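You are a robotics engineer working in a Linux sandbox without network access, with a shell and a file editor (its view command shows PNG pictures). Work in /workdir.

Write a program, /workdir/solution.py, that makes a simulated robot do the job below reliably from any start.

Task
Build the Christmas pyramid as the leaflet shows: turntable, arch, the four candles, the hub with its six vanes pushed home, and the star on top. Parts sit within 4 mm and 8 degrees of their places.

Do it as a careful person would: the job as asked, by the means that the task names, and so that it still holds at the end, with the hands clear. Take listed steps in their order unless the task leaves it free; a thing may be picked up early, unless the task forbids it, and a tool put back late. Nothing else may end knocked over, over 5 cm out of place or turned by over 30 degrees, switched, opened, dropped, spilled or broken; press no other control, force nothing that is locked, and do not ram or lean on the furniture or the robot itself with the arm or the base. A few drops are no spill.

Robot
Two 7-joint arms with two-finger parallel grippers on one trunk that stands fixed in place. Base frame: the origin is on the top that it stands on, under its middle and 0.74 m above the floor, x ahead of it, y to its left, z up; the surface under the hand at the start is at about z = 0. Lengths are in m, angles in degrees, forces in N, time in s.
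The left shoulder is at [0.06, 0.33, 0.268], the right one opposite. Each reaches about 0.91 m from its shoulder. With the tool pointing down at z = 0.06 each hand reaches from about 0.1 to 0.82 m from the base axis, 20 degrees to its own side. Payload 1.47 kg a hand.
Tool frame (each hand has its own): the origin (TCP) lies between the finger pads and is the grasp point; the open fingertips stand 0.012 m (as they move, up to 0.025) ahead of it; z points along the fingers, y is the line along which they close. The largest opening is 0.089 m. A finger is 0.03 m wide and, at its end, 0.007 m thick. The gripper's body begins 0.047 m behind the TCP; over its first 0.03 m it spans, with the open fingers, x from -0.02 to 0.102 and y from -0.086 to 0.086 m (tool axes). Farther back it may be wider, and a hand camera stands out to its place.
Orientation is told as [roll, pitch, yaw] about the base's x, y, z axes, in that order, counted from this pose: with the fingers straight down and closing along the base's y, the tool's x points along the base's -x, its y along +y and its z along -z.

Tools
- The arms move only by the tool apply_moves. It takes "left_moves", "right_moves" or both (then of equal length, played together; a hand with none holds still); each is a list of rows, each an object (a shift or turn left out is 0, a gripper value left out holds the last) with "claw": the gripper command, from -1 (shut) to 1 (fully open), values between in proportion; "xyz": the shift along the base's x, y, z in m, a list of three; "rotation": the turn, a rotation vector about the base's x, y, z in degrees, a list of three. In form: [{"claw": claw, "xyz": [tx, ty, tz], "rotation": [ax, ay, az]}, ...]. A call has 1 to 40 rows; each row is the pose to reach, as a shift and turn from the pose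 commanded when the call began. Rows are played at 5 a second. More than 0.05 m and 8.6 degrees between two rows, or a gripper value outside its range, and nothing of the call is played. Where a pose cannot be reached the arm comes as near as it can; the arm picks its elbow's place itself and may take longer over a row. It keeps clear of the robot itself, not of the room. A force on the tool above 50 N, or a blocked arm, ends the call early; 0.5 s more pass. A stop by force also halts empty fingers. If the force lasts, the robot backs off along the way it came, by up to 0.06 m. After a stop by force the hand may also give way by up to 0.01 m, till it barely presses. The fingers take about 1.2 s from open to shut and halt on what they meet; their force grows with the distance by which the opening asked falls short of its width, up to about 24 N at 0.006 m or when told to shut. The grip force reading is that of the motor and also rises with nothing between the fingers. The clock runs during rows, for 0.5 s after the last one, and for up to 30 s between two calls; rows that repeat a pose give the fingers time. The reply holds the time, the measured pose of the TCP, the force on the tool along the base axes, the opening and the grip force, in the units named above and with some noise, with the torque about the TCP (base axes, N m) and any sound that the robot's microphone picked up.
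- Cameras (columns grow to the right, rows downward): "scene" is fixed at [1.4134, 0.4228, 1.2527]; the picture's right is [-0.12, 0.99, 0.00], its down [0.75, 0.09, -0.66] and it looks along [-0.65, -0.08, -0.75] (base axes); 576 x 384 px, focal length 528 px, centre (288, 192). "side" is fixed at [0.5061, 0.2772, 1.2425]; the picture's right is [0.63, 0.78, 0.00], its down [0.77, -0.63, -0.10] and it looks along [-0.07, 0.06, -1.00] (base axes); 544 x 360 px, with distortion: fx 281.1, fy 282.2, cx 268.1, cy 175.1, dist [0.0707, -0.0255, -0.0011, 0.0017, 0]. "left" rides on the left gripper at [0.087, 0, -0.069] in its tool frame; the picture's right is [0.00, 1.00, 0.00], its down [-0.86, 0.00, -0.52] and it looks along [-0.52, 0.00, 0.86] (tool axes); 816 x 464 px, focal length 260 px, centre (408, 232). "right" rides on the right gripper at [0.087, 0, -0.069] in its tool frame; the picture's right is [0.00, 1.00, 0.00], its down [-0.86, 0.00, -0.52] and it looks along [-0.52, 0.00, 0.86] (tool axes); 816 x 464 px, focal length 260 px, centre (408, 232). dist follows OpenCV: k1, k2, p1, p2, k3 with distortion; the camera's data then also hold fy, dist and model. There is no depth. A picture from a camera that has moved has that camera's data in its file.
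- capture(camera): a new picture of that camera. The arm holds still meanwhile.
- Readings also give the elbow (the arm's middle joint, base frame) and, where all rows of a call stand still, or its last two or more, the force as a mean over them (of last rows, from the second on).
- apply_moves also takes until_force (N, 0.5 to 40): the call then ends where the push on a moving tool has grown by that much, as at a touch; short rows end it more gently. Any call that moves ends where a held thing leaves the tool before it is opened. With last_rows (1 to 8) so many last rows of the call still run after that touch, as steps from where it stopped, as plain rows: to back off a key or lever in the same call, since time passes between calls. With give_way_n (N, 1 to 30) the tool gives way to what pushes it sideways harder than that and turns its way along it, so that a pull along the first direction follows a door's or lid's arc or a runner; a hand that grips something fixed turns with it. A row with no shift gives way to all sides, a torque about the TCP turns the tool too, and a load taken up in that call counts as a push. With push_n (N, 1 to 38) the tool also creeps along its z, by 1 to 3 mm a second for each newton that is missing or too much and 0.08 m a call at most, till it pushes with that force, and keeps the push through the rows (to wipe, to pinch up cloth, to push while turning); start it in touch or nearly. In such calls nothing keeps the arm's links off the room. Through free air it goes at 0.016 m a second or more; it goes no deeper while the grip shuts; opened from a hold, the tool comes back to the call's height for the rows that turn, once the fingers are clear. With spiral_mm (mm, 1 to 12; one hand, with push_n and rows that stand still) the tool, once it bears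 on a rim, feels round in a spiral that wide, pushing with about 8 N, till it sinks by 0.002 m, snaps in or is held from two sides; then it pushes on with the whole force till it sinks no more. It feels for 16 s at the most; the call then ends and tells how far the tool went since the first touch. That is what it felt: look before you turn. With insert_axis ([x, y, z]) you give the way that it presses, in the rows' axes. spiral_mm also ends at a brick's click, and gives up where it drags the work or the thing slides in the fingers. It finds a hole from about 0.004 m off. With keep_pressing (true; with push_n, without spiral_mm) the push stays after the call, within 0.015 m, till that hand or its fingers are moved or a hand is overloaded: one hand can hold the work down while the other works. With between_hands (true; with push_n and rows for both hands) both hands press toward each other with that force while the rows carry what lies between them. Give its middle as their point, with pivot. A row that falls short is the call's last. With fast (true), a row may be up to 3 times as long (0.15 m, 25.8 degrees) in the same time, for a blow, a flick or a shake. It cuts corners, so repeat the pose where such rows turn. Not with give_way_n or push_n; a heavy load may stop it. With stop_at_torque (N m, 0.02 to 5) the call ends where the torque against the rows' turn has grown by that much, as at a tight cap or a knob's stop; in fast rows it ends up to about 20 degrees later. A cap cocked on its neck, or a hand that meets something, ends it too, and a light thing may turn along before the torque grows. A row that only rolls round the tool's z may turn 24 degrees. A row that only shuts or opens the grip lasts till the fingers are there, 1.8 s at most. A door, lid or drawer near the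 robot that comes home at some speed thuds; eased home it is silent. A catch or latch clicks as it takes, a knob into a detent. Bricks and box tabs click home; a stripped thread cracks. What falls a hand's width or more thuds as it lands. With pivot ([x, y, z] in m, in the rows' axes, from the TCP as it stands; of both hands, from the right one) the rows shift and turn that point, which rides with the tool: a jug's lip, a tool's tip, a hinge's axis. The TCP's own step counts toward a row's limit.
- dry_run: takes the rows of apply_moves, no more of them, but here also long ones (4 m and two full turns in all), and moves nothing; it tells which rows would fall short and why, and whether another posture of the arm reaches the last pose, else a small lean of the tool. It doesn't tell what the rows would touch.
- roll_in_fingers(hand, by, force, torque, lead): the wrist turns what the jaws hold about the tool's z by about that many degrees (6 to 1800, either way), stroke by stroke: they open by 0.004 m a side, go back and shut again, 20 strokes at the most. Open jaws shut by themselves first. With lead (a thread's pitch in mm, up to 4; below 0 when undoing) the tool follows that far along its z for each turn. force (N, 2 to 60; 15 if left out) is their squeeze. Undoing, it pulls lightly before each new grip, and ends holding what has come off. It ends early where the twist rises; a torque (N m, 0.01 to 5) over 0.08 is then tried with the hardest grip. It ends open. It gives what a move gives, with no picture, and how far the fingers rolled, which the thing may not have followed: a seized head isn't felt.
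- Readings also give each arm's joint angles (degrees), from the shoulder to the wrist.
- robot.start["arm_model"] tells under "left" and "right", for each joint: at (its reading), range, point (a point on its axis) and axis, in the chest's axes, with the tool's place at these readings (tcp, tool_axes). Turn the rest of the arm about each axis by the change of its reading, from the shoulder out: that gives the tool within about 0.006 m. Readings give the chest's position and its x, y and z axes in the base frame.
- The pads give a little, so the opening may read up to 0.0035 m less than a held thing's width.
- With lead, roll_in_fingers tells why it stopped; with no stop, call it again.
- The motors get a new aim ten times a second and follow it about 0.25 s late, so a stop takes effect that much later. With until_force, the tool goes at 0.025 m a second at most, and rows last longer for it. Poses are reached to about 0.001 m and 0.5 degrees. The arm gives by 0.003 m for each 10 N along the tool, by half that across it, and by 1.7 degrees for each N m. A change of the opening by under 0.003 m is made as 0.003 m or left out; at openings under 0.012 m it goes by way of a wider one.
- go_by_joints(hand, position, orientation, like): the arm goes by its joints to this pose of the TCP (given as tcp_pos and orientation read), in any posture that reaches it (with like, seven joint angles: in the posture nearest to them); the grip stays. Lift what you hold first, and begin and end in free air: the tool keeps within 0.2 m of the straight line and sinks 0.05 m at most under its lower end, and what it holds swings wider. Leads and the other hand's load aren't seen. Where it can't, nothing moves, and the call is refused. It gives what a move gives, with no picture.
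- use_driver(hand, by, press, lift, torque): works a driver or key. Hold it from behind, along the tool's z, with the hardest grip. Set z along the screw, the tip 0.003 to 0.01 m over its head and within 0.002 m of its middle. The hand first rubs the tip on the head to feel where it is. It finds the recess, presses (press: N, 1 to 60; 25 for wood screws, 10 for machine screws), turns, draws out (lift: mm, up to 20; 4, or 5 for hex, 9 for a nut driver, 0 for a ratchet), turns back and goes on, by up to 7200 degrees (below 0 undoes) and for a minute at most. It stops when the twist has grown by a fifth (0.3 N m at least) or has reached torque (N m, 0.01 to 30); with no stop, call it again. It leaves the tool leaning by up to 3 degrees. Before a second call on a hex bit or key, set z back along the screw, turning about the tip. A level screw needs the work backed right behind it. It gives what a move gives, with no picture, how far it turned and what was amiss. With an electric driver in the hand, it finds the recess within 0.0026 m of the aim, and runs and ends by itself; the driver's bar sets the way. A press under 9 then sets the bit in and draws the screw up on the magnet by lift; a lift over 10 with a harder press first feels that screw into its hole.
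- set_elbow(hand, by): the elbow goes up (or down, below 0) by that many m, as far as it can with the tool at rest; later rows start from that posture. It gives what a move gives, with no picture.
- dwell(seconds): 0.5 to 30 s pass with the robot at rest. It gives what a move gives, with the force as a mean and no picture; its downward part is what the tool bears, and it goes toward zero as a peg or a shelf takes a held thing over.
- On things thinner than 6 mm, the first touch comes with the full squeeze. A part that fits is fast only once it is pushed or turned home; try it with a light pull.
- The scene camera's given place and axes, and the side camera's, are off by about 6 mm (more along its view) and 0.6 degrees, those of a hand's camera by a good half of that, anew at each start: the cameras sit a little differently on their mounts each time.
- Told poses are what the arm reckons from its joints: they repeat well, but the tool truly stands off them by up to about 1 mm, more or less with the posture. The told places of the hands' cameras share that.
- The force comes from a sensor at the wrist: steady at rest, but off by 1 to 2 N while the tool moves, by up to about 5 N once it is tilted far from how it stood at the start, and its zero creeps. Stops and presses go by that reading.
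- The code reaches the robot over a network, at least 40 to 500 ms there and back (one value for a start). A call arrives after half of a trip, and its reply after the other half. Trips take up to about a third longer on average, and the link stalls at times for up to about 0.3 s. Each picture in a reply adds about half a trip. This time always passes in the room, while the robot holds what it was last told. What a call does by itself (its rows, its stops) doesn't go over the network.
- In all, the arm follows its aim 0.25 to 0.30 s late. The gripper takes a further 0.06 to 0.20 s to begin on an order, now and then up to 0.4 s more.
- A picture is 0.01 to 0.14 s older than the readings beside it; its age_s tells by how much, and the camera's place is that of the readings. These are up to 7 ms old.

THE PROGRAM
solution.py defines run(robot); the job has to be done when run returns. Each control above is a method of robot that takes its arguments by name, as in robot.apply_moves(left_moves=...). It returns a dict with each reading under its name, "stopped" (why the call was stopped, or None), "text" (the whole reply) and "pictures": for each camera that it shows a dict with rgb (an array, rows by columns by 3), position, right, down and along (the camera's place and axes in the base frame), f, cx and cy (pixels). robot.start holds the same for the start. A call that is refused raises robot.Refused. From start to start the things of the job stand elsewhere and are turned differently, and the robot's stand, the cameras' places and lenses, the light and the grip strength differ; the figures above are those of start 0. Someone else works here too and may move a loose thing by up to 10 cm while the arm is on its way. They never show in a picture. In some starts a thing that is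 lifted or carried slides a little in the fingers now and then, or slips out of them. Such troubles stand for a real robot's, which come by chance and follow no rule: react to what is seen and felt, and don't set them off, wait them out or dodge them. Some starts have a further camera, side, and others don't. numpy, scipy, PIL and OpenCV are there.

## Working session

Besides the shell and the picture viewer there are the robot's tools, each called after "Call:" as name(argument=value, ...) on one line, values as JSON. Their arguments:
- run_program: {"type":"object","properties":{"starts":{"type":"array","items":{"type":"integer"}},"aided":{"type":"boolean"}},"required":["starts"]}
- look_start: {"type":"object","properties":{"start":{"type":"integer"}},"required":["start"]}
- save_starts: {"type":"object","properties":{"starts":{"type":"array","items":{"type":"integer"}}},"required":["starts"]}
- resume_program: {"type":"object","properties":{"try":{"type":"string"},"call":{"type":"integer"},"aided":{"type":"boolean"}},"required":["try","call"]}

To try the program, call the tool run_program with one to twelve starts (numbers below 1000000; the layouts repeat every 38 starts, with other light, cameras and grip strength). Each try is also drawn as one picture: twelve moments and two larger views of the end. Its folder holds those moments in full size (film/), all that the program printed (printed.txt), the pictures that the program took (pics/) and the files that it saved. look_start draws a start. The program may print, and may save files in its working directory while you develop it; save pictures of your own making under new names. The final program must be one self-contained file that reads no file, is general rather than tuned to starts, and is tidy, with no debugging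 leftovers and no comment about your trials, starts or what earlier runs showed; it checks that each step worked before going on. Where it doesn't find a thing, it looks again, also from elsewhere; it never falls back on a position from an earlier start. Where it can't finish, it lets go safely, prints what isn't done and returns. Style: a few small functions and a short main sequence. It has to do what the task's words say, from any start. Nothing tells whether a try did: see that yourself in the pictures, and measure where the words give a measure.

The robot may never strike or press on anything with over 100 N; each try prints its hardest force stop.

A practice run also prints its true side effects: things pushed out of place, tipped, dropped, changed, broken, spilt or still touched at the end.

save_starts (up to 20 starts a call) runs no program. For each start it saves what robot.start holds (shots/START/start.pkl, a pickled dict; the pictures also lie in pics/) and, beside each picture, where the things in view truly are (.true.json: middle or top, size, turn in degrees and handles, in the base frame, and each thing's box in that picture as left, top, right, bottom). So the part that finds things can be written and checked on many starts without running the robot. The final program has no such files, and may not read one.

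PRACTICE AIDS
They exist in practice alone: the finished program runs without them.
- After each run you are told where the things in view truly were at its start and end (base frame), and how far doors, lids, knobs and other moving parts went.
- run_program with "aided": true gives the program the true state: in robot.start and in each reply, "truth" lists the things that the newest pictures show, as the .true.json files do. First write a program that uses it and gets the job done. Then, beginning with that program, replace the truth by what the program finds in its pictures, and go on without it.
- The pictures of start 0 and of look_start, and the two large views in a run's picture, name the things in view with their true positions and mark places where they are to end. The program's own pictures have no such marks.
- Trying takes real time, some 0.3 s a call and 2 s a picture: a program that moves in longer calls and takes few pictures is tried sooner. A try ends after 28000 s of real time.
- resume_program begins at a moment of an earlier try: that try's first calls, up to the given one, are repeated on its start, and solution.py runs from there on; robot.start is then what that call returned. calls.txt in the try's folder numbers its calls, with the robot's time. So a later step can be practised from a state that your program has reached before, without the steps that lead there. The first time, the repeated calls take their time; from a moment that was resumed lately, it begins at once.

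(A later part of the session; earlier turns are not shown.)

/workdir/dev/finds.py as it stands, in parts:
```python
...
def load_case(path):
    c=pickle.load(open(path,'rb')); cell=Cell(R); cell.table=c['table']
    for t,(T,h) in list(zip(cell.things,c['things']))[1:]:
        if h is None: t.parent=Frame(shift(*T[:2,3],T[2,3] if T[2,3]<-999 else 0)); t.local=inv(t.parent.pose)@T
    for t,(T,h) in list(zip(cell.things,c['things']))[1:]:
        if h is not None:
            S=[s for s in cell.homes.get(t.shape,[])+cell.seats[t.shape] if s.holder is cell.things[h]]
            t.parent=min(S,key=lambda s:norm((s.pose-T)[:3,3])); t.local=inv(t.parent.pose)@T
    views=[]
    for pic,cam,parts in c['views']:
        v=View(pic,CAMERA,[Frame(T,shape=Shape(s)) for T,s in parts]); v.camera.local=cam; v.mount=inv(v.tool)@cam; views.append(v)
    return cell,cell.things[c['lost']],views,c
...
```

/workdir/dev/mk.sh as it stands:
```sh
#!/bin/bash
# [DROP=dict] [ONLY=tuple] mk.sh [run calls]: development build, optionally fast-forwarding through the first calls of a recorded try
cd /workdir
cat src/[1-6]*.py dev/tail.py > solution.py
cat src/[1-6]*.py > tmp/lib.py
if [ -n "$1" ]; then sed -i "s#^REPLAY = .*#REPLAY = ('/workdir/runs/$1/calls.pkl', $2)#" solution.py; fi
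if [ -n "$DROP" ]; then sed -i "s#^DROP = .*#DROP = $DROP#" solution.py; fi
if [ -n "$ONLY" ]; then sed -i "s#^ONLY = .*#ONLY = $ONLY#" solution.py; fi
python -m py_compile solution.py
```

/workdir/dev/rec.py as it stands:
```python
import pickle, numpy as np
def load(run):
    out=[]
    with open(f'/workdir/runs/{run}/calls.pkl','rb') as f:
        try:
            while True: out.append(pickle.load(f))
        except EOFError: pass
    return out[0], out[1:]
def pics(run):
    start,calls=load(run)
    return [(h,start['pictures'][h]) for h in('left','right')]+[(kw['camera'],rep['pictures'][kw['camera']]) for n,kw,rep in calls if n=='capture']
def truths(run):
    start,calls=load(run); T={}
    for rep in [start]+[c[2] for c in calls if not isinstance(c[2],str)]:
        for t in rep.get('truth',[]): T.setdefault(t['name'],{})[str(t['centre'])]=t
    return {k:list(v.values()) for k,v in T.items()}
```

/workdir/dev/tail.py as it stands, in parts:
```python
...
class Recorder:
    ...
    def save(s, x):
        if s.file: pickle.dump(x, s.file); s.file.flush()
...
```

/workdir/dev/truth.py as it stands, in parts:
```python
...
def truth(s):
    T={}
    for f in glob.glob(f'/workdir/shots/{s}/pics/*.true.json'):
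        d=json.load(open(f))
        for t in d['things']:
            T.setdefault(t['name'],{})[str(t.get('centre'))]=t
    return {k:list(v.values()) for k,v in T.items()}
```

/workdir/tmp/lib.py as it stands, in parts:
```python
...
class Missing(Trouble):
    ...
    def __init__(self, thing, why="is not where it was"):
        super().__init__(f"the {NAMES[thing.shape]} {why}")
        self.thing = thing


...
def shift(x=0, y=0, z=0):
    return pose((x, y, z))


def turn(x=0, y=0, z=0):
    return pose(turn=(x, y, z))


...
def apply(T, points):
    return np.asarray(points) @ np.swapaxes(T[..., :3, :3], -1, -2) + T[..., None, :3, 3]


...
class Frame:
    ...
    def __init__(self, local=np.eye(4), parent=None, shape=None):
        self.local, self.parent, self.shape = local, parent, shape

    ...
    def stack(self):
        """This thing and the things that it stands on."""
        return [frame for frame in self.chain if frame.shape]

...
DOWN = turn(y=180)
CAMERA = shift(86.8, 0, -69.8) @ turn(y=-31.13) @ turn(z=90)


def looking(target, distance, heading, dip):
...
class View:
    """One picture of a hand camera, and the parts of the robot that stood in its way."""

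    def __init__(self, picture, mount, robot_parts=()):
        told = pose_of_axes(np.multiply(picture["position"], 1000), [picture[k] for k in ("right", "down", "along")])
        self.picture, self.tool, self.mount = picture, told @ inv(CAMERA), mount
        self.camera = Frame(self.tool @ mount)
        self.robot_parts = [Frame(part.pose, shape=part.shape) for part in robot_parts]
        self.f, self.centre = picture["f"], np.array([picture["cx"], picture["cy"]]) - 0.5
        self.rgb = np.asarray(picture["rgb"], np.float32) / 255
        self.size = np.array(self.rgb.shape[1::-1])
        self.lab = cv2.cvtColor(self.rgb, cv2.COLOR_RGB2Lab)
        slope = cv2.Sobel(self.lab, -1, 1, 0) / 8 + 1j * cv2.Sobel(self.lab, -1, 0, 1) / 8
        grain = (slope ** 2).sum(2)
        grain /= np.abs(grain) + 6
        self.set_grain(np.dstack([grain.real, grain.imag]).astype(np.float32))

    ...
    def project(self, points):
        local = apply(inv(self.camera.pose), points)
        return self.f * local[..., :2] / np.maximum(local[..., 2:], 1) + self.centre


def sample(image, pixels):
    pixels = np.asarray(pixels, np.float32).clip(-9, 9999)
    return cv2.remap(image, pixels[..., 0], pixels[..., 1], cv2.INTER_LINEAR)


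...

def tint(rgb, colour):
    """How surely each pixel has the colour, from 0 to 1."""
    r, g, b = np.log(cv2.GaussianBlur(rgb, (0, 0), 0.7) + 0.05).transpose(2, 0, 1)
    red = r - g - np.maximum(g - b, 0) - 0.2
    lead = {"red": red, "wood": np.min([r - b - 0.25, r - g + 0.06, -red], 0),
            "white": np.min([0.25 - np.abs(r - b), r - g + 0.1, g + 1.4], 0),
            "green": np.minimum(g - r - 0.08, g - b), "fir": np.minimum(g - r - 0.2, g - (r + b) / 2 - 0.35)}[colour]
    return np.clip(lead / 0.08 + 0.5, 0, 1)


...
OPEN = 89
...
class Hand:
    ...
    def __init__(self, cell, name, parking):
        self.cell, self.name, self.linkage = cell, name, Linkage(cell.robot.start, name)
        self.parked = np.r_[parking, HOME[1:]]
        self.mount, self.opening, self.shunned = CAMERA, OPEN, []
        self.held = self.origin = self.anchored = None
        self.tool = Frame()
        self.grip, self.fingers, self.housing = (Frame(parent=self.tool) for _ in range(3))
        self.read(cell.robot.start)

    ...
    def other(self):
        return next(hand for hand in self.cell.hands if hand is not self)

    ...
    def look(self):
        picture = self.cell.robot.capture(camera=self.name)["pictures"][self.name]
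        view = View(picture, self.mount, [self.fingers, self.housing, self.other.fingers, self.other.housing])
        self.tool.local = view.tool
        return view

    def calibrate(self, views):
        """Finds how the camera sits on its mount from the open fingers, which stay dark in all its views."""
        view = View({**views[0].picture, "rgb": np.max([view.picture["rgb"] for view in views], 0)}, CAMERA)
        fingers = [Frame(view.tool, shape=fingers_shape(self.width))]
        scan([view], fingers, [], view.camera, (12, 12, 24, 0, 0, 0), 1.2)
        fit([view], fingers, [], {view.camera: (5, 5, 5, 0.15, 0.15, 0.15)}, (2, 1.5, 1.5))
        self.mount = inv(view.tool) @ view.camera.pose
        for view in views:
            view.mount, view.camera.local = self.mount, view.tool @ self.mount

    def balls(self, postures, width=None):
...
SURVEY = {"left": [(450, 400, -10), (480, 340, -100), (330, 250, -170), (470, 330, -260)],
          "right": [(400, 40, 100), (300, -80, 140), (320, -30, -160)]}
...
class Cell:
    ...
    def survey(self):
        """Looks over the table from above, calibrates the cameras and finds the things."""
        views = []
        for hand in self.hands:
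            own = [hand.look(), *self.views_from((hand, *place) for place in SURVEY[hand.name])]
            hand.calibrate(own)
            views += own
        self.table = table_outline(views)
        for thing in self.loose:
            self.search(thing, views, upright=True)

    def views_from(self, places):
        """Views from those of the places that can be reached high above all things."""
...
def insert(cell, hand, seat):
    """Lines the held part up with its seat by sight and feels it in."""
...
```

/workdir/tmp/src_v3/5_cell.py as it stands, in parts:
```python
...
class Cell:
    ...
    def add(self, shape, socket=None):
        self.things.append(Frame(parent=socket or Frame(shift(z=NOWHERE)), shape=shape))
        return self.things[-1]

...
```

View /workdir/tmp/a.png

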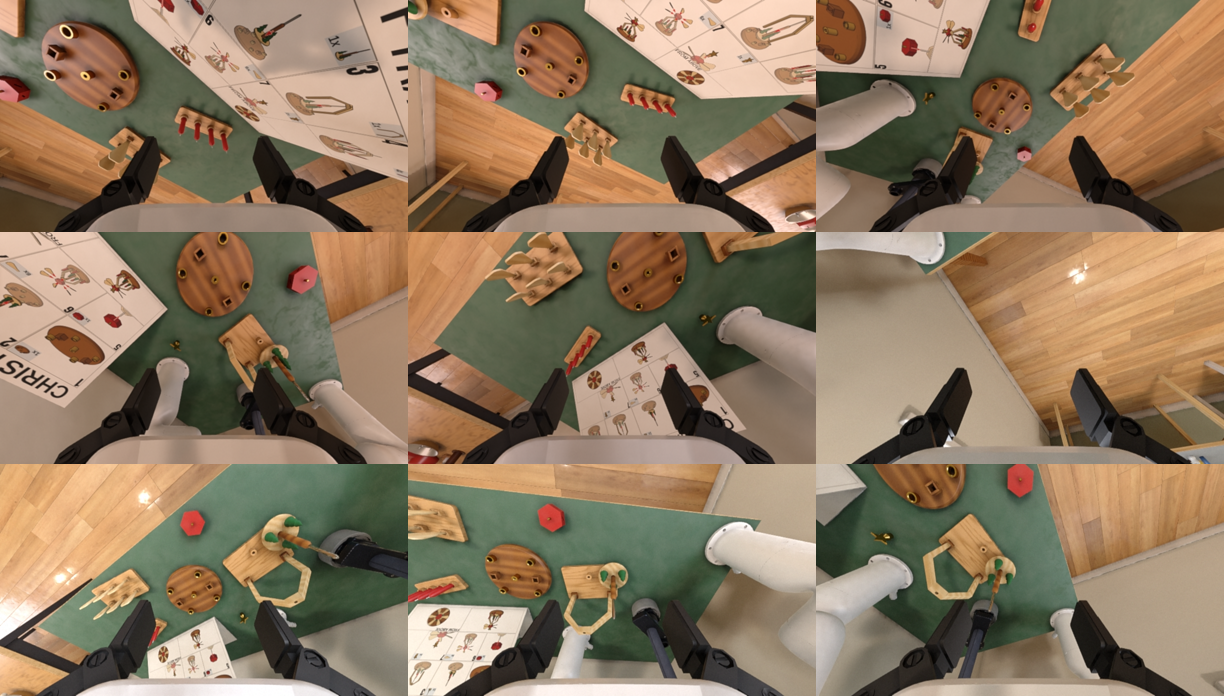

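```bash
cd /workdir; ls shots | tr '\n' ' '; cat dev/surv.py; cat > tmp/c1.py <<'E'
import sys,glob,os,pickle; sys.path.insert(0,'/workdir/dev'); sys.path.insert(0,'/workdir/tmp')
from rec import *; from lib import *
np.set_printoptions(precision=2,suppress=True,linewidth=200)
seen=set(); rows=[]
for d in sorted(glob.glob('runs/0[23]*'))[::-1]:
    run=os.path.basename(d); k=run.split('start')[1]
    if k in seen or not os.path.exists(d+'/calls.pkl'): continue
    P=pics(run)[2:11]
    if len(P)<9: continue
    seen.add(k); out=[]
    for h in('left','right'):
        ims=np.array([np.asarray(p['rgb'],np.float32)/255 for hh,p in P if hh==h])
        L=np.log(ims+.05); c=np.stack([L[...,0]-L[...,1],L[...,2]-L[...,1]],-1)
        hous=np.median(c[:,425:460,300:520].reshape(-1,2),0)
        g=(c[...,0]<-.05)&(c[...,1]<0); tab=np.median(c[g],0); lum=np.median(L[...,1][g])
        out+=[*hous,*tab,lum]
    rows.append(out); print(k,np.array(out))
rows=np.array(rows).reshape(-1,5); print(rows.mean(0),rows.std(0),rows.min(0),rows.max(0)); print(np.corrcoef(rows.T)); print((rows[:,:2]-rows[:,2:4]).std(0))
E
python tmp/c1.py
```

```text
0 1 10 11 12 13 14 15 16 17 18 19 2 20 21 22 23 24 25 26 27 28 29 3 30 31 32 33 34 35 36 37 4 5 6 7 8 9 # surv.py lib run...: the survey of recorded tries, against the truth
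import sys,io,contextlib,importlib,time,pickle; sys.path.insert(0,'/workdir/dev'); sys.path.insert(0,'/workdir/tmp')
lib=importlib.import_module(sys.argv[1]); import numpy as np; lib.report=lambda *a:0
for run in sys.argv[2:]:
    with open(f'/workdir/runs/{run}/calls.pkl','rb') as f:
        start=pickle.load(f); caps=[]; T={}
        for t in start['truth']: T.setdefault(t['name'],t)
        while len(caps)<9:
            c=pickle.load(f)
            if isinstance(c[2],str): continue
            for t in c[2].get('truth',[]): T.setdefault(t['name'],t)
            if c[0]=='capture': caps.append(c)
    class R: pass
    R.start=start; cell=lib.Cell(R); views=[]
    for hand in cell.hands:
        own=[lib.View(c[2]['pictures'][hand.name],lib.CAMERA) for c in caps if c[1]['camera']==hand.name]
        for v in own: v.robot_parts=[lib.Frame(v.tool,shape=p.shape) for p in (hand.fingers,hand.housing)]
        hand.calibrate(own); views+=own
    cell.table=lib.table_outline(views); out=[]; t0=time.time()
    for thing in cell.loose:
        with contextlib.redirect_stdout(io.StringIO()): cell.find(thing,views,True)
    for thing in cell.loose:
        n=lib.NAMES[thing.shape]; t=[v for k,v in T.items() if k.endswith(n)]
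        if t: out.append(f"{n[-5:]} {np.linalg.norm((lib.apply(thing.pose,[thing.shape.centre])[0]-np.array(t[0]['centre'])*1000)[:2]):.1f}/{lib.support(views,[thing],cell.things):.2f}")
    print(run[4:],*out,f'{time.time()-t0:.0f}s',flush=True)
31 [ 0.14 -0.11 -0.08 -0.24 -0.89  0.07 -0.08 -0.2  -0.21 -0.77]
238 [ 0.03 -0.09 -0.25 -0.16 -0.98  0.06 -0.08 -0.24 -0.18 -0.97]
230 [ 0.05 -0.04 -0.19 -0.18 -0.92  0.04 -0.11 -0.23 -0.21 -0.85]
219 [ 0.02 -0.08 -0.23 -0.19 -0.87  0.01 -0.03 -0.26 -0.17 -0.95]
214 [ 0.07 -0.12 -0.21 -0.18 -0.9   0.05 -0.06 -0.22 -0.2  -1.03]
137 [ 0.06 -0.08 -0.18 -0.17 -0.89  0.06 -0.09 -0.23 -0.18 -0.89]
239 [ 0.06 -0.12 -0.22 -0.18 -0.75  0.01 -0.03 -0.25 -0.18 -0.94]
237 [ 0.03 -0.08 -0.23 -0.17 -0.96  0.04 -0.12 -0.23 -0.22 -0.96]
236 [-0.01 -0.05 -0.23 -0.19 -0.85  0.02 -0.03 -0.23 -0.21 -0.95]
235 [ 0.05 -0.08 -0.19 -0.19 -0.93  0.02 -0.1  -0.26 -0.19 -0.91]
234 [ 0.04 -0.09 -0.23 -0.18 -0.89  0.02 -0.08 -0.27 -0.17 -0.88]
233 [ 0.02 -0.06 -0.21 -0.2  -0.82  0.04 -0.05 -0.23 -0.19 -0.88]
69 [ 0.05 -0.11 -0.22 -0.18 -0.88  0.01  0.01 -0.25 -0.17 -0.99]
24 [ 0.04 -0.09 -0.24 -0.15 -0.87  0.02 -0.05 -0.27 -0.15 -0.94]
232 [ 0.05 -0.07 -0.22 -0.13 -0.84  0.05 -0.02 -0.21 -0.19 -0.93]
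231 [ 0.04 -0.09 -0.22 -0.17 -0.88  0.1  -0.17 -0.19 -0.26 -0.96]
229 [ 0.02 -0.08 -0.22 -0.21 -0.84  0.03 -0.09 -0.25 -0.17 -0.96]
228 [-0.01 -0.05 -0.25 -0.17 -0.93  0.02 -0.05 -0.26 -0.17 -0.97]
227 [ 0.05 -0.1  -0.22 -0.16 -0.86  0.07 -0.06 -0.18 -0.23 -0.95]
226 [-0.02 -0.03 -0.26 -0.15 -0.81  0.03 -0.08 -0.26 -0.18 -0.93]
225 [ 0.06 -0.11 -0.21 -0.18 -0.85  0.05 -0.1  -0.23 -0.18 -0.99]
224 [ 0.09 -0.11 -0.2  -0.19 -1.04  0.05 -0.08 -0.23 -0.21 -0.81]
223 [ 0.04 -0.08 -0.22 -0.16 -0.82 -0.02 -0.05 -0.31 -0.12 -0.43]
222 [ 0.02 -0.08 -0.25 -0.14 -0.92  0.01 -0.06 -0.26 -0.19 -0.89]
220 [ 0.01 -0.04 -0.23 -0.16 -0.87  0.01 -0.05 -0.28 -0.15 -0.96]Traceback (most recent call last):
  File "/workdir/tmp/c1.py", line 13, in <module>
    L=np.log(ims+.05); c=np.stack([L[...,0]-L[...,1],L[...,2]-L[...,1]],-1)
                                   ~^^^^^^^
IndexError: index 0 is out of bounds for axis 0 with size 0
```

Call:
save_starts(starts=[1000,1001,1002,1003,1004,1005,1006,1007,1008,1009,1010,1011,1012,1013,1014,1015,1016,1017,1018,1019])

```text
shots/1000: start.pkl, pics/000_scene.true.json, pics/000_right.true.json, pics/000_left.true.json, pics/000_side.true.json
shots/1001: start.pkl, pics/000_scene.true.json, pics/000_right.true.json, pics/000_left.true.json, pics/000_side.true.json
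shots/1002: start.pkl, pics/000_scene.true.json, pics/000_right.true.json, pics/000_left.true.json, pics/000_side.true.json
shots/1003: start.pkl, pics/000_scene.true.json, pics/000_right.true.json, pics/000_left.true.json, pics/000_side.true.json
shots/1004: start.pkl, pics/000_scene.true.json, pics/000_right.true.json, pics/000_left.true.json, pics/000_side.true.json
shots/1005: start.pkl, pics/000_scene.true.json, pics/000_right.true.json, pics/000_left.true.json, pics/000_side.true.json
shots/1006: start.pkl, pics/000_scene.true.json, pics/000_right.true.json, pics/000_left.true.json, pics/000_side.true.json
shots/1007: start.pkl, pics/000_scene.true.json, pics/000_right.true.json, pics/000_left.true.json, pics/000_side.true.json
shots/1008: start.pkl, pics/000_scene.true.json, pics/000_right.true.json, pics/000_left.true.json, pics/000_side.true.json
shots/1009: start.pkl, pics/000_scene.true.json, pics/000_right.true.json, pics/000_left.true.json, pics/000_side.true.json
shots/1010: start.pkl, pics/000_scene.true.json, pics/000_right.true.json, pics/000_left.true.json, pics/000_side.true.json
shots/1011: start.pkl, pics/000_scene.true.json, pics/000_right.true.json, pics/000_left.true.json, pics/000_side.true.json
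shots/1012: start.pkl, pics/000_scene.true.json, pics/000_right.true.json, pics/000_left.true.json, pics/000_side.true.json
shots/1013: start.pkl, pics/000_scene.true.json, pics/000_right.true.json, pics/000_left.true.json, pics/000_side.true.json
shots/1014: start.pkl, pics/000_scene.true.json, pics/000_right.true.json, pics/000_left.true.json, pics/000_side.true.json
shots/1015: start.pkl, pics/000_scene.true.json, pics/000_right.true.json, pics/000_left.true.json, pics/000_side.true.json
shots/1016: start.pkl, pics/000_scene.true.json, pics/000_right.true.json, pics/000_left.true.json, pics/000_side.true.json
shots/1017: start.pkl, pics/000_scene.true.json, pics/000_right.true.json, pics/000_left.true.json, pics/000_side.true.json
shots/1018: start.pkl, pics/000_scene.true.json, pics/000_right.true.json, pics/000_left.true.json, pics/000_side.true.json
shots/1019: start.pkl, pics/000_scene.true.json, pics/000_right.true.json, pics/000_left.true.json, pics/000_side.true.json
```

Call:
save_starts(starts=[1020,1021,1022,1023,1024,1025,1026,1027,1028,1029,1030,1031,1032,1033,1034,1035,1036,1037,1038,1039])

```text
shots/1020: start.pkl, pics/000_scene.true.json, pics/000_right.true.json, pics/000_left.true.json, pics/000_side.true.json
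shots/1021: start.pkl, pics/000_scene.true.json, pics/000_right.true.json, pics/000_left.true.json, pics/000_side.true.json
shots/1022: start.pkl, pics/000_scene.true.json, pics/000_right.true.json, pics/000_left.true.json, pics/000_side.true.json
shots/1023: start.pkl, pics/000_scene.true.json, pics/000_right.true.json, pics/000_left.true.json, pics/000_side.true.json
shots/1024: start.pkl, pics/000_scene.true.json, pics/000_right.true.json, pics/000_left.true.json, pics/000_side.true.json
shots/1025: start.pkl, pics/000_scene.true.json, pics/000_right.true.json, pics/000_left.true.json, pics/000_side.true.json
shots/1026: start.pkl, pics/000_scene.true.json, pics/000_right.true.json, pics/000_left.true.json, pics/000_side.true.json
shots/1027: start.pkl, pics/000_scene.true.json, pics/000_right.true.json, pics/000_left.true.json, pics/000_side.true.json
shots/1028: start.pkl, pics/000_scene.true.json, pics/000_right.true.json, pics/000_left.true.json, pics/000_side.true.json
shots/1029: start.pkl, pics/000_scene.true.json, pics/000_right.true.json, pics/000_left.true.json, pics/000_side.true.json
shots/1030: start.pkl, pics/000_scene.true.json, pics/000_right.true.json, pics/000_left.true.json, pics/000_side.true.json
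shots/1031: start.pkl, pics/000_scene.true.json, pics/000_right.true.json, pics/000_left.true.json, pics/000_side.true.json
shots/1032: start.pkl, pics/000_scene.true.json, pics/000_right.true.json, pics/000_left.true.json, pics/000_side.true.json
shots/1033: start.pkl, pics/000_scene.true.json, pics/000_right.true.json, pics/000_left.true.json, pics/000_side.true.json
shots/1034: start.pkl, pics/000_scene.true.json, pics/000_right.true.json, pics/000_left.true.json, pics/000_side.true.json
shots/1035: start.pkl, pics/000_scene.true.json, pics/000_right.true.json, pics/000_left.true.json, pics/000_side.true.json
shots/1036: start.pkl, pics/000_scene.true.json, pics/000_right.true.json, pics/000_left.true.json, pics/000_side.true.json
shots/1037: start.pkl, pics/000_scene.true.json, pics/000_right.true.json, pics/000_left.true.json, pics/000_side.true.json
shots/1038: start.pkl, pics/000_scene.true.json, pics/000_right.true.json, pics/000_left.true.json, pics/000_side.true.json
shots/1039: start.pkl, pics/000_scene.true.json, pics/000_right.true.json, pics/000_left.true.json, pics/000_side.true.json
```

Call:
save_starts(starts=[1040,1041,1042,1043,1044,1045,1046,1047,1048,1049,1050,1051,1052,1053,1054,1055,1056,1057,1058,1059])

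```text
shots/1040: start.pkl, pics/000_scene.true.json, pics/000_right.true.json, pics/000_left.true.json, pics/000_side.true.json
shots/1041: start.pkl, pics/000_scene.true.json, pics/000_right.true.json, pics/000_left.true.json, pics/000_side.true.json
shots/1042: start.pkl, pics/000_scene.true.json, pics/000_right.true.json, pics/000_left.true.json, pics/000_side.true.json
shots/1043: start.pkl, pics/000_scene.true.json, pics/000_right.true.json, pics/000_left.true.json, pics/000_side.true.json
shots/1044: start.pkl, pics/000_scene.true.json, pics/000_right.true.json, pics/000_left.true.json, pics/000_side.true.json
shots/1045: start.pkl, pics/000_scene.true.json, pics/000_right.true.json, pics/000_left.true.json, pics/000_side.true.json
shots/1046: start.pkl, pics/000_scene.true.json, pics/000_right.true.json, pics/000_left.true.json, pics/000_side.true.json
shots/1047: start.pkl, pics/000_scene.true.json, pics/000_right.true.json, pics/000_left.true.json, pics/000_side.true.json
shots/1048: start.pkl, pics/000_scene.true.json, pics/000_right.true.json, pics/000_left.true.json, pics/000_side.true.json
shots/1049: start.pkl, pics/000_scene.true.json, pics/000_right.true.json, pics/000_left.true.json, pics/000_side.true.json
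shots/1050: start.pkl, pics/000_scene.true.json, pics/000_right.true.json, pics/000_left.true.json, pics/000_side.true.json
shots/1051: start.pkl, pics/000_scene.true.json, pics/000_right.true.json, pics/000_left.true.json, pics/000_side.true.json
shots/1052: start.pkl, pics/000_scene.true.json, pics/000_right.true.json, pics/000_left.true.json, pics/000_side.true.json
shots/1053: start.pkl, pics/000_scene.true.json, pics/000_right.true.json, pics/000_left.true.json, pics/000_side.true.json
shots/1054: start.pkl, pics/000_scene.true.json, pics/000_right.true.json, pics/000_left.true.json, pics/000_side.true.json
shots/1055: start.pkl, pics/000_scene.true.json, pics/000_right.true.json, pics/000_left.true.json, pics/000_side.true.json
shots/1056: start.pkl, pics/000_scene.true.json, pics/000_right.true.json, pics/000_left.true.json, pics/000_side.true.json
shots/1057: start.pkl, pics/000_scene.true.json, pics/000_right.true.json, pics/000_left.true.json, pics/000_side.true.json
shots/1058: start.pkl, pics/000_scene.true.json, pics/000_right.true.json, pics/000_left.true.json, pics/000_side.true.json
shots/1059: start.pkl, pics/000_scene.true.json, pics/000_right.true.json, pics/000_left.true.json, pics/000_side.true.json
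```

```bash
cd /workdir; cat > tmp/c2.py <<'E'
import sys,glob,os,pickle,numpy as np,cv2
np.set_printoptions(precision=2,suppress=True,linewidth=200)
rows=[];keys=[]
for k in sorted(map(int,os.listdir('shots'))):
    s=pickle.load(open(f'shots/{k}/start.pkl','rb'))
    for h in('left','right'):
        im=np.asarray(s['pictures'][h]['rgb'],np.float32)/255
        L=np.log(im+.05); c=np.stack([L[...,0]-L[...,1],L[...,2]-L[...,1]],-1)
        hous=np.median(c[425:460,300:520].reshape(-1,2),0); hl=np.median(L[425:460,300:520,1])
        d=c-hous; g=(d[...,0]<-.12)&(d[...,1]<0.05); tab=np.median(c[g],0); lum=np.median(L[...,1][g])
        gr=im[...,1]; noise=np.median(np.abs(gr-cv2.blur(gr,(3,3)))[425:460,300:520])*255
        rows.append([*hous,hl,*tab,lum,noise]); keys.append((k,h))
rows=np.array(rows); print('hous rg bg lum | table rg bg lum | noise')
for f in(np.mean,np.std,np.min,np.max): print(f(rows,0))
print((rows[:,:2]-rows[:,3:5]).mean(0),(rows[:,:2]-rows[:,3:5]).std(0))
ext=sorted({i for j in range(7) for i in [*rows[:,j].argsort()[:2],*rows[:,j].argsort()[-2:]]})
for i in ext: print(keys[i],rows[i])
from PIL import Image
im=Image.new('RGB',(272*5,155*((len(ext)+4)//5)))
for n,i in enumerate(ext):
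    s=pickle.load(open(f'shots/{keys[i][0]}/start.pkl','rb')); a=np.array(Image.fromarray(np.asarray(s['pictures'][keys[i][1]]['rgb'])).resize((272,155))); cv2.putText(a,f'{keys[i][0]}{keys[i][1][0]}',(2,14),0,.5,(255,255,0)); im.paste(Image.fromarray(a),((n%5)*272,(n//5)*155))
im.save('tmp/a.png')
E
python tmp/c2.py
```

```text
hous rg bg lum | table rg bg lum | noise
[ 0.12 -0.19 -0.58 -0.09 -0.24 -1.02  1.17]
[0.1  0.14 0.1  0.15 0.08 0.22 0.5 ]
[-0.08 -0.4  -0.83 -0.31 -0.39 -1.42  0.33]
[ 0.27  0.05 -0.29  0.13 -0.09 -0.64  2.78]
[0.21 0.05] [0.08 0.06]
(1, 'right') [ 0.24 -0.35 -0.83  0.1  -0.34 -1.36  1.56]
(2, 'right') [-0.04  0.03 -0.42 -0.25 -0.11 -0.75  0.89]
(8, 'left') [ 0.18 -0.33 -0.76  0.03 -0.31 -1.39  1.33]
(11, 'right') [ 0.25 -0.39 -0.65  0.1  -0.39 -1.23  1.67]
(17, 'left') [ 0.01 -0.07 -0.48 -0.2  -0.2  -0.84  0.33]
(17, 'right') [ 0.27 -0.35 -0.63  0.13 -0.34 -1.23  1.89]
(18, 'left') [ 0.22 -0.33 -0.29  0.08 -0.33 -0.93  1.  ]
(21, 'right') [-0.07 -0.02 -0.61 -0.31 -0.11 -0.87  0.78]
(27, 'left') [ 0.27 -0.38 -0.65  0.13 -0.39 -1.27  2.22]
(28, 'right') [ 0.2  -0.31 -0.81 -0.12 -0.29 -1.24  1.22]
(31, 'left') [ 0.14 -0.1  -0.65 -0.06 -0.22 -0.89  0.33]
(31, 'right') [ 0.04 -0.05 -0.33 -0.17 -0.2  -0.64  0.89]
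(1005, 'left') [ 0.24 -0.34 -0.76  0.1  -0.32 -1.42  1.56]
(1016, 'left') [-0.08  0.02 -0.51 -0.28 -0.09 -0.77  0.78]
(1018, 'left') [ 0.22 -0.34 -0.59  0.08 -0.35 -1.23  2.56]
(1029, 'right') [ 0.03 -0.03 -0.29 -0.18 -0.19 -0.66  0.89]
(1033, 'left') [ 0.25 -0.4  -0.62  0.1  -0.39 -1.3   2.78]
(1041, 'right') [-0.08  0.05 -0.59 -0.31 -0.09 -0.89  0.33]
```

View /workdir/tmp/a.png

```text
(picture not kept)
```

```bash
cd /workdir; cat dev/truth.py; cat > tmp/c3.py <<'E'
import sys,glob,os,pickle,numpy as np,cv2
sys.path.insert(0,'/workdir/dev'); sys.path.insert(0,'/workdir/tmp')
from lib import *; from truth import truth
np.set_printoptions(precision=3,suppress=True,linewidth=200)
rows=[];keys=[]
for k in sorted(map(int,os.listdir('shots'))):
    s=pickle.load(open(f'shots/{k}/start.pkl','rb')); T=truth(k)
    if 'leaflet' not in T: continue
    t=T['leaflet'][0]; P=shift(*(np.array(t['centre'][:2])*1000))@turn(z=t['yaw'])
    for h in('left',):
        v=View(s['pictures'][h],CAMERA)
        L=np.log(cv2.blur(v.rgb,(5,5))+.05); c=(L-L[...,1:2])[...,::2]
        f=c.reshape(-1,2); tab=np.median(f[np.argsort(f[:,0])[:len(f)//10]],0)
        u,w=np.meshgrid(np.linspace(-190,190,40),np.linspace(.1,.9,30)); pts=np.c_[u.ravel(),-95+147*w.ravel(),266*w.ravel()]
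        px=v.project(apply(P,pts)); ok=((px>5)&(px<v.size-5)).all(1)&(px[:,1]<280)
        if ok.sum()<100: continue
        s_=sample(L.astype(np.float32),px[ok][None])[0]; s_=s_[s_[:,1]>np.median(s_[:,1])]; wh=np.median(s_-s_[:,1:2],0)[::2]
        rows.append([*tab,*wh,np.median(s_[:,1])]); keys.append(k)
rows=np.array(rows); print(len(rows),'table rg bg | white rg bg lum')
for f in(np.mean,np.std,np.min,np.max): print(f(rows,0))
d=rows[:,2:4]-rows[:,:2]; print('white-table',d.mean(0),d.std(0),d.min(0),d.max(0))
print('r-b raw',np.percentile(rows[:,2]-rows[:,3],[0,5,50,95,100]),'balanced',np.percentile(d[:,0]-d[:,1]+(rows[:,0]-rows[:,1]).mean(),[0,5,50,95,100]))
for i in np.argsort(rows[:,2]-rows[:,3])[[0,1,2,-4,-3,-2,-1]]: print(keys[i],rows[i],d[i])
E
python tmp/c3.py
```

```text
import json,glob
def truth(s):
    T={}
    for f in glob.glob(f'/workdir/shots/{s}/pics/*.true.json'):
        d=json.load(open(f))
        for t in d['things']:
            T.setdefault(t['name'],{})[str(t.get('centre'))]=t
    return {k:list(v.values()) for k,v in T.items()}
79 table rg bg | white rg bg lum
[-0.228 -0.193  0.018 -0.043 -0.206]
[0.041 0.04  0.029 0.022 0.085]
[-0.331 -0.285 -0.074 -0.109 -0.389]
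[-0.07  -0.107  0.144  0.027  0.042]
white-table [0.246 0.15 ] [0.026 0.035] [0.211 0.107] [0.317 0.225]
r-b raw [-0.101 -0.008  0.062  0.138  0.253] balanced [-0.005  0.035  0.064  0.079  0.085]
1016 [-0.299 -0.107 -0.074  0.027 -0.215] [0.225 0.134]
8 [-0.272 -0.138 -0.04  -0.013 -0.389] [0.232 0.125]
1045 [-0.252 -0.126 -0.03  -0.003 -0.177] [0.222 0.123]
1030 [-0.147 -0.184  0.084 -0.063 -0.248] [0.231 0.121]
1000 [-0.147 -0.215  0.079 -0.088 -0.138] [0.226 0.127]
1054 [-0.145 -0.228  0.092 -0.084 -0.168] [0.237 0.144]
31 [-0.07  -0.229  0.144 -0.109 -0.322] [0.214 0.12 ]
```

```bash
cd /workdir; cat > tmp/e.py <<'E'
import sys; sys.path.insert(0,'/workdir/dev'); from ed import sub
sub(3,'''    def __init__(self, picture, mount, robot_parts=()):''','''    def __init__(self, picture, mount=CAMERA, gains=1, robot_parts=()):''')
sub(3,'''        self.rgb = np.asarray(picture["rgb"], np.float32) / 255
''','''        self.rgb = np.float32(np.asarray(picture["rgb"]) / 255 * gains).clip(0, 1)
''')
sub(3,'''def tint(rgb, colour):
    """How surely each pixel has the colour, from 0 to 1."""
    r, g, b = np.log(cv2.GaussianBlur(rgb, (0, 0), 0.7) + 0.05).transpose(2, 0, 1)
''','''def levels(rgb):
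    return np.log(cv2.GaussianBlur(rgb, (0, 0), 0.7) + 0.05).transpose(2, 0, 1)


def white_balance(views):
    """The gains that give the table top, the greenest large area in the views, its proper hue."""
    r, g, b = np.hstack([levels(view.rgb) for view in views])
    table = r - g < np.percentile(r - g, 10)
    return np.exp(TABLE_HUE - np.median([r - g, 0 * g, b - g] * np.where(table, 1, np.nan), axis=(1, 2)))


def tint(rgb, colour):
    """How surely each pixel has the colour, from 0 to 1."""
    r, g, b = levels(rgb)
''')
sub(3,'''    return np.exp(TABLE_HUE - np.median([r - g, 0 * g, b - g] * np.where(table, 1, np.nan), axis=(1, 2)))
''','''    return np.exp([hue - np.median((level - g)[table]) for hue, level in zip(TABLE_HUE, (r, g, b))])
''')
sub(3,'''CAMERA = shift(86.8, 0, -69.8) @ turn(y=-31.13) @ turn(z=90)
''','''CAMERA = shift(86.8, 0, -69.8) @ turn(y=-31.13) @ turn(z=90)
TABLE_HUE = (-0.28, 0, -0.18)
''')
sub(4,'''        self.mount, self.opening, self.shunned = CAMERA, OPEN, []
''','''        self.mount, self.gains, self.opening, self.shunned = CAMERA, 1, OPEN, []
''')
sub(4,'''        view = View(picture, self.mount, [self.fingers, self.housing, self.other.fingers, self.other.housing])
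''','''        grippers = [part for hand in self.cell.hands for part in (hand.fingers, hand.housing)]
        view = View(picture, self.mount, self.gains, grippers)
''')
sub(4,'''        """Finds how the camera sits on its mount from the open fingers, which stay dark in all its views."""
        view = View({**views[0].picture, "rgb": np.max([view.picture["rgb"] for view in views], 0)}, CAMERA)
''','''        """Finds the camera's colour cast, and how it sits, from the open fingers: they stay dark in all views."""
        view = View({**views[0].picture, "rgb": np.max([view.picture["rgb"] for view in views], 0)})
''')
sub(4,'''        self.mount = inv(view.tool) @ view.camera.pose
        for view in views:
            view.mount, view.camera.local = self.mount, view.tool @ self.mount
''','''        self.mount, self.gains = inv(view.tool) @ view.camera.pose, white_balance(views)
        return [View(view.picture, self.mount, self.gains, view.robot_parts) for view in views]
''')
sub(5,'''            own = [hand.look(), *self.views_from((hand, *place) for place in SURVEY[hand.name])]
            hand.calibrate(own)
            views += own
''','''            views += hand.calibrate([hand.look(), *self.views_from((hand, *place) for place in SURVEY[hand.name])])
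''')
E
python tmp/e.py; dev/mk.sh
sed -i 's/hand.calibrate(own); views+=own/views+=hand.calibrate(own); G.append(np.log(hand.gains)[::2].round(2))/; s/class R: pass/G=[]\n    class R: pass/; s/print(run\[4:\],/print(run[4:],*G,/' dev/surv.py
sed -i 's/v=View(pic,CAMERA,\[/v=View(pic,CAMERA,c.get("gains",{}).get(len(views),1),[/' dev/finds.py
export OMP_NUM_THREADS=1; (python dev/surv.py lib 031_start31 031_start137 031_start214 031_start219 031_start230 031_start238 026_start231 026_start223 026_start224 > tmp/f1.txt 2>&1 & python dev/surv.py lib 026_start226 026_start227 026_start228 030_start236 030_start237 030_start239 028_start69 028_start24 029_start234 > tmp/f2.txt 2>&1; wait); cat tmp/f1.txt tmp/f2.txt | cut -c1-200
```

```text
start31 [-0.16  0.1 ] [-0.05  0.08] base 1.2/0.75 aflet 2.6/0.90 block 1.4/0.71 board 1.0/0.74 table 1.1/0.65 hub 0.9/0.82 star 1.6/0.52 26s
start137 [-0.06  0.04] [-0.02  0.04] base 0.6/0.75 aflet 1.8/0.79 block 0.3/0.70 board 1.0/0.75 table 1.1/0.66 hub 0.7/0.80 star 0.8/0.53 25s
start214 [-0.01  0.06] [-0.03  0.06] base 0.9/0.75 aflet 1.6/0.93 block 1.6/0.70 board 0.4/0.74 table 1.2/0.65 hub 0.9/0.80 star 1.1/0.44 25s
start219 [0.01 0.07] [0.01 0.04] base 1.4/0.76 aflet 2.7/0.84 block 1.4/0.71 board 0.5/0.70 table 0.6/0.63 hub 0.6/0.82 star 1.2/0.54 24s
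start230 [-0.03  0.05] [-0.02  0.07] base 0.7/0.80 aflet 0.8/0.79 block 0.7/0.74 board 0.8/0.76 table 0.8/0.73 hub 0.5/0.82 star 0.6/0.57 24s
start238 [0.03 0.04] [-0.    0.05] base 1.2/0.80 aflet 1.6/0.83 block 1.1/0.73 board 0.7/0.75 table 0.8/0.70 hub 1.4/0.85 star 2.2/0.61 26s
start231 [-0.01  0.04] [-0.06  0.13] base 0.9/0.79 aflet 0.5/0.90 block 1.0/0.73 board 0.7/0.73 table 0.6/0.66 hub 0.3/0.81 star 0.8/0.58 26s
start223 [-0.01  0.02] [ 0.07 -0.  ] base 1.3/0.79 aflet 1.3/0.90 block 2.0/0.73 board 1.2/0.76 table 0.2/0.70 hub 0.9/0.81 star 1.0/0.62 27s
start224 [-0.02  0.06] [-0.02  0.07] base 1.2/0.78 aflet 1.5/0.79 block 1.6/0.72 board 1.1/0.79 table 0.2/0.69 hub 0.8/0.85 star 1.0/0.58 26s
start226 [0.04 0.04] [0.03 0.05] base 1.2/0.80 aflet 2.2/0.83  rack 2.3/0.72 block 1.8/0.75 board 0.9/0.75 table 0.6/0.70 hub 0.6/0.84 star 1.1/0.55 26s
start227 [-0.    0.03] [-0.07  0.1 ] base 0.9/0.77 aflet 0.6/0.91 block 0.6/0.71 board 0.8/0.68 table 0.9/0.63 hub 0.1/0.83 star 0.4/0.58 24s
start228 [0.03 0.06] [0.02 0.04] base 1.2/0.76 aflet 1.3/0.79 block 1.3/0.69 board 1.3/0.69 table 0.6/0.66 hub 0.7/0.78 star 0.7/0.55 24s
start236 [0.01 0.07] [-0.01  0.08] base 1.1/0.77 aflet 1.0/0.90 block 0.9/0.71 board 0.8/0.75 table 0.8/0.70 hub 0.8/0.82 star 0.9/0.57 24s
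start237 [0.01 0.05] [-0.02  0.09] base 0.6/0.78 aflet 0.6/0.85  rack 0.9/0.67 block 1.1/0.75 board 0.8/0.71 table 0.9/0.69 hub 0.5/0.83 star 1.1/0.64 24s
start239 [-0.02  0.04] [-0.    0.04] base 0.7/0.76 aflet 1.3/0.91 block 1.6/0.73 board 0.3/0.73 table 0.6/0.72 hub 0.6/0.81 star 0.8/0.53 26s
start69 [-0.01  0.05] [-0.    0.03] base 1.2/0.74 aflet 2.0/0.85 block 1.2/0.72 board 1.1/0.71 table 1.4/0.67 hub 1.0/0.82 star 1.9/0.51 27s
start24 [0.02 0.02] [0.03 0.02] base 0.9/0.76 aflet 0.9/0.93 block 1.4/0.73 board 0.4/0.76 table 1.2/0.67 hub 0.8/0.82 star 0.8/0.44 26s
start234 [0.01 0.06] [0.03 0.04] base 0.7/0.79 aflet 0.6/0.81 block 0.1/0.72 board 0.2/0.73 table 0.4/0.70 hub 0.5/0.84 star 0.5/0.62 25s
```

```bash
cd /workdir; grep -nE "slipped" runs/031_start137/log.txt | head; awk '/slipped/{f=1} f' runs/031_start137/log.txt | grep -vE "maybe" | head -30 | cut -c1-170; cat dev/cases.py; cat dev/fits.py
```

```text
365:Trying again, as the vane slipped out of the fingers.
Trying again, as the vane slipped out of the fingers.
   [249 877s/2.2] apply_m right t=495.1 [363.6 199.  240.3] [-2.8, 0.1, -154.4] F [-0.2, -0.1, 0.0] w 76.4  
   [250 880s/3.5] apply_m right t=498.2 [364.3 197.6 285.5] [-2.8, 0.1, -154.4] F [-0.1, -0.5, 0.1] w 76.4  
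   [251 884s/3.7] go_by_j right t=501.4 [ 370.7 -384.1  540.4] [-0.1, 0.1, 135.6] F [0.2, 0.0, 0.0] w 76.4 [ -9 -16   0  80   0 117  35] 
   [252 887s/2.9] go_by_j right t=503.9 [ 369.3 -384.5  390.2] [-0.1, 0.1, 135.6] F [0.0, -0.2, -0.1] w 76.4 [ -9 -30   0 118   0  92  35] 
   [253 891s/3.7] go_by_j left t=507.1 [336.3 117.7 831.6] [10.6, 71.8, -176.2] F [-0.1, 0.0, -0.5] w 0.0 [ -3 -32  26  71  -8  68  23] 
   [254 893s/2.2] go_by_j left t=509.6 [463.6 239.9 415.9] [-10.8, 0.2, 107.6] F [0.0, -0.1, -0.8] w 0.0 [ 36 -19 -16 107 -12  83 -51] 
   [255 898s/4.9] go_by_j left t=513.2 [567.6 289.5 319.9] [0.2, 0.0, 0.1] F [0.4, 0.3, -0.7] w 0.0 [ 118  -44  -82   92  -44   95 -145] 
   [256 901s/2.5] apply_m left t=515.7 [567.7 289.7 319.8] [0.2, 0.0, 0.1] F [0.2, 0.3, -0.7] w 88.8  
   [257 903s/1.9] capture left
   [258 905s/2.2] go_by_j left t=518.0 [424.5 239.6 446.2] [-7.7, -7.2, -0.8] F [0.0, 0.2, -0.6] w 88.8 [  75  -36  -40  105  -21   93 -146] 
   [259 907s/2.4] go_by_j left t=520.2 [628.2 229.7 319.6] [0.3, 0.0, 90.1] F [0.4, -0.1, -0.9] w 88.8 [ 10  21   0  75   0  85 -80] 
   [260 910s/2.7] capture left
   [261 913s/2.9] go_by_j left t=523.3 [687.6 290.  320.8] [0.0, -0.1, 179.9] F [-0.1, 0.2, -0.2] w 88.8 [ 4 36 -1 51  0 93  3] 
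   [262 914s/1.7] capture left
   [263 917s/2.8] go_by_j left t=526.4 [628.3 349.7 319.9] [0.0, -0.1, -89.8] F [0.1, 0.4, -0.2] w 88.8 [ 0 19 -3 78  1 83 88] 
   [264 919s/1.8] capture left
find vane [637.06 329.94   4.12] -70.5 109 4
   see vane 0.82 [637.1 329.9   4.1] y-70.5 t90.9 e[ 0.5 -1.4  1.5]
   [265 939s/10.1] go_by_j left t=538.4 [317.5 510.8 390.4] [0.1, -0.2, -57.5] F [0.0, 0.5, -0.7] w 88.8 [-35 -30   0 118   0  92  88] 
{-15: 9999, 0: 9999, 15: 400, 30: 386, 45: 373, 60: 370, 75: 345, 90: 346}
   [266 946s/5.3] go_by_j right t=543.3 [364.1 200.1 270.8] [0.2, -0.2, -94.8] F [0.1, 0.3, -0.1] w 76.4 [ 59  28   2  72  -1  80 -24] 
   [267 947s/1.8] capture right
   see hub 0.85 [364.2 200.9 197.7] y-124.8 t0.5 e[ 0.1 -0.  -0.3] | turntable 0.70 [365.1 202.7  22.1] y45.0 t0.3 e[0.5 1.5 0.1] | base 0.72 [365.3 203.    0.2] y-135.4 
   [268 951s/3.2] apply_m right t=546.6 [363.3 201.6 252.4] [0.2, -0.2, -94.7] F [0.1, -0.2, -0.3] w 76.4  
   [269 954s/2.8] apply_m right t=549.2 [364.  200.9 240.5] [0.2, -0.2, -94.8] F [-0.1, -0.2, 0.2] w 76.4  
   [270 957s/3.5] apply_m right t=551.5 [364.  200.9 240.7] [0.2, -0.2, -94.8] F [0.0, 0.0, 0.4] w 56.0  
   [271 962s/4.4] apply_m right t=553.3 [364.3 200.5 240.7] [-0.3, 0.2, -74.8] F [0.3, 0.0, 0.1] w 56.0  
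===== vane
nothing suits
# cases.py run...: replays a try with its own program and stores each search (scene, views, truth) as a test case
import sys,os,pickle,io,contextlib,importlib.util,numpy as np
os.environ['DRAW']='0'
sys.path.insert(0,'/workdir/dev'); from rec import load
class Loose:
    class Refused(Exception): pass
    def __init__(s,run): s.start,c=load(run); s.old=[x for x in c if not isinstance(x[2],str)]; s.last=s.start; s.truth=s.start['truth']; s.n=0
    def __getattr__(s,name):
        def call(**kw):
            while name!='go_by_joints' and s.old[0][0]=='go_by_joints': s.old.pop(0)
            if s.old[0][0]!=name:
                if name=='go_by_joints': return {**s.last,'stopped':None}
                raise SystemExit(f'differs {name} {s.old[0][0]} {len(s.old)}')
            rep=s.old.pop(0)[2]; s.truth=rep.get('truth',s.truth); s.n+=1
            if name!='capture': s.last=rep
            return rep
        return call
for run in sys.argv[1:]:
    os.makedirs('/tmp/replay',exist_ok=True); os.chdir('/tmp/replay')
    spec=importlib.util.spec_from_file_location('old',f'/workdir/runs/{run}/solution.py'); m=importlib.util.module_from_spec(spec); spec.loader.exec_module(m)
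    find0=m.Cell.find; count={}; search0=m.Cell.search; N=[0]
    def search(self,thing,*a,**k): N[0]+=1; return search0(self,thing,*a,**k)
    def find(self,thing,views,upright):
        if not upright or thing.shape is m.STAR and len(views)>9:
            name=m.NAMES[thing.shape]; seen={}
            for rep in truths[-len(views):]:
                for t in rep:
                    if t['name'].endswith(name): seen[tuple(np.round(t['centre'],2))]=t
            known=[m.apply(t.pose,[t.shape.centre])[0] for t in self.things if t.shape is thing.shape and not m.is_lost(t)]
            true=[t for t in seen.values() if all(np.linalg.norm(np.array(t['centre'])*1000-k)>8 for k in known)]
            pickle.dump(dict(things=[(t.pose,self.things.index(t.holder) if t.holder else None) for t in self.things],lost=self.things.index(thing),table=self.table,upright=upright,true=true[-1:] ,
              views=[(v.picture,v.camera.pose,[(p.pose,p.shape.solids) for p in v.robot_parts]) for v in views]),open(f'/workdir/cases/{run}_{N[0]:02d}_{name.replace(" ","")}.pkl','wb'))
        return find0(self,thing,views,upright)
    m.Cell.find,m.Cell.search=find,search; truths=[]; look0=m.Hand.look
    def look(self): v=look0(self); truths.append(self.cell.robot.truth); return v
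    m.Hand.look=look
    try:
        with contextlib.redirect_stdout(open('/tmp/replay/log%s.txt'%run,'w')): m.plain_run(Loose(run))
    except (SystemExit,IndexError) as e: print(run,'stopped',e)
# fits.py run scale x0,y0,x1,y1 cols n...: crops (in camera pixels) of the saved overlays
import sys,cv2,numpy as np
run,sc,b,cols=sys.argv[1],float(sys.argv[2]),[2*int(x) for x in sys.argv[3].split(',')],int(sys.argv[4]); ims=[]
for n in sys.argv[5:]:
    full=cv2.imread(f'/workdir/runs/{run}/fit_{int(n):03d}.jpg')
    for k in range(0,len(full),928):
        im=cv2.resize(full[k:k+928][b[1]:b[3],b[0]:b[2]],None,fx=sc/2,fy=sc/2,interpolation=cv2.INTER_AREA if sc<2 else cv2.INTER_CUBIC); cv2.putText(im,n,(4,14),0,.5,(0,255,255),1); ims.append(im)
while len(ims)%cols: ims.append(ims[0]*0)
cv2.imwrite('/workdir/tmp/a.png',np.vstack([np.hstack(ims[i:i+cols]) for i in range(0,len(ims),cols)]))
```

```bash
cd /workdir; sed -i 's/TABLE_HUE = (-0.28, 0, -0.18)/TABLE_HUE = (-0.28, 0, -0.23)/' src/3_sight.py; dev/mk.sh; python dev/fits.py 031_start137 1.6 230,40,590,330 2 264; sed -n '355,365p' runs/031_start137/log.txt | cut -c1-220
```

```text
choose vane left 102 pitch 0 grip 0 pad [ 0. 10.] 4
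   [242 845s/7.6] go_by_j left t=482.7 [629.  289.3 149.7] [0.0, 0.0, -143.9] F [0.4, 0.1, -0.9] w 24.8 [-7 24 12 99 -6 58 44] 
   [243 847s/2.6] capture left
   see vane 0.58 [628.8 289.7  11.5] y-143.6 t3.5 e[-0.4 -0.3 -0.6] | vane rack 0.67 [643.6 269.5  -0.4] y-143.6 t0.2 e[-0.4 -0.4 -1.4]
   [244 853s/5.4] apply_m left t=485.9 [629.  290.6 114.2] [0.0, 0.0, -143.8] F [0.0, 0.3, -0.8] w 24.8  
   [245 855s/2.0] capture left
   see vane 0.55 [628.7 289.6  11.5] y-143.7 t3.5 e[-0.6 -0.4 -0.6] | vane rack 0.67 [643.5 269.4  -0.5] y-143.7 t0.2 e[-0.5 -0.6 -1.5]
   [246 864s/9.0] apply_m left t=489.6 [629.6 290.3  88.6] [0.0, -0.1, -143.8] F [0.0, -0.1, -1.0] w 24.8  
   [247 869s/4.3] apply_m left t=491.2 [629.6 290.2  88.8] [0.0, 0.0, -143.8] F [0.0, 0.0, -0.7] w 3.2  
   [248 875s/6.1] apply_m left t=493.7 [628.9 290.1 128.1] [0.0, 0.0, -143.8] F [0.1, 0.2, -0.8] w 0.0  stopped in row 9 (left hand): the held thing left the tool; the commanded pose is now the measured one
Trying again, as the vane slipped out of the fingers.
```

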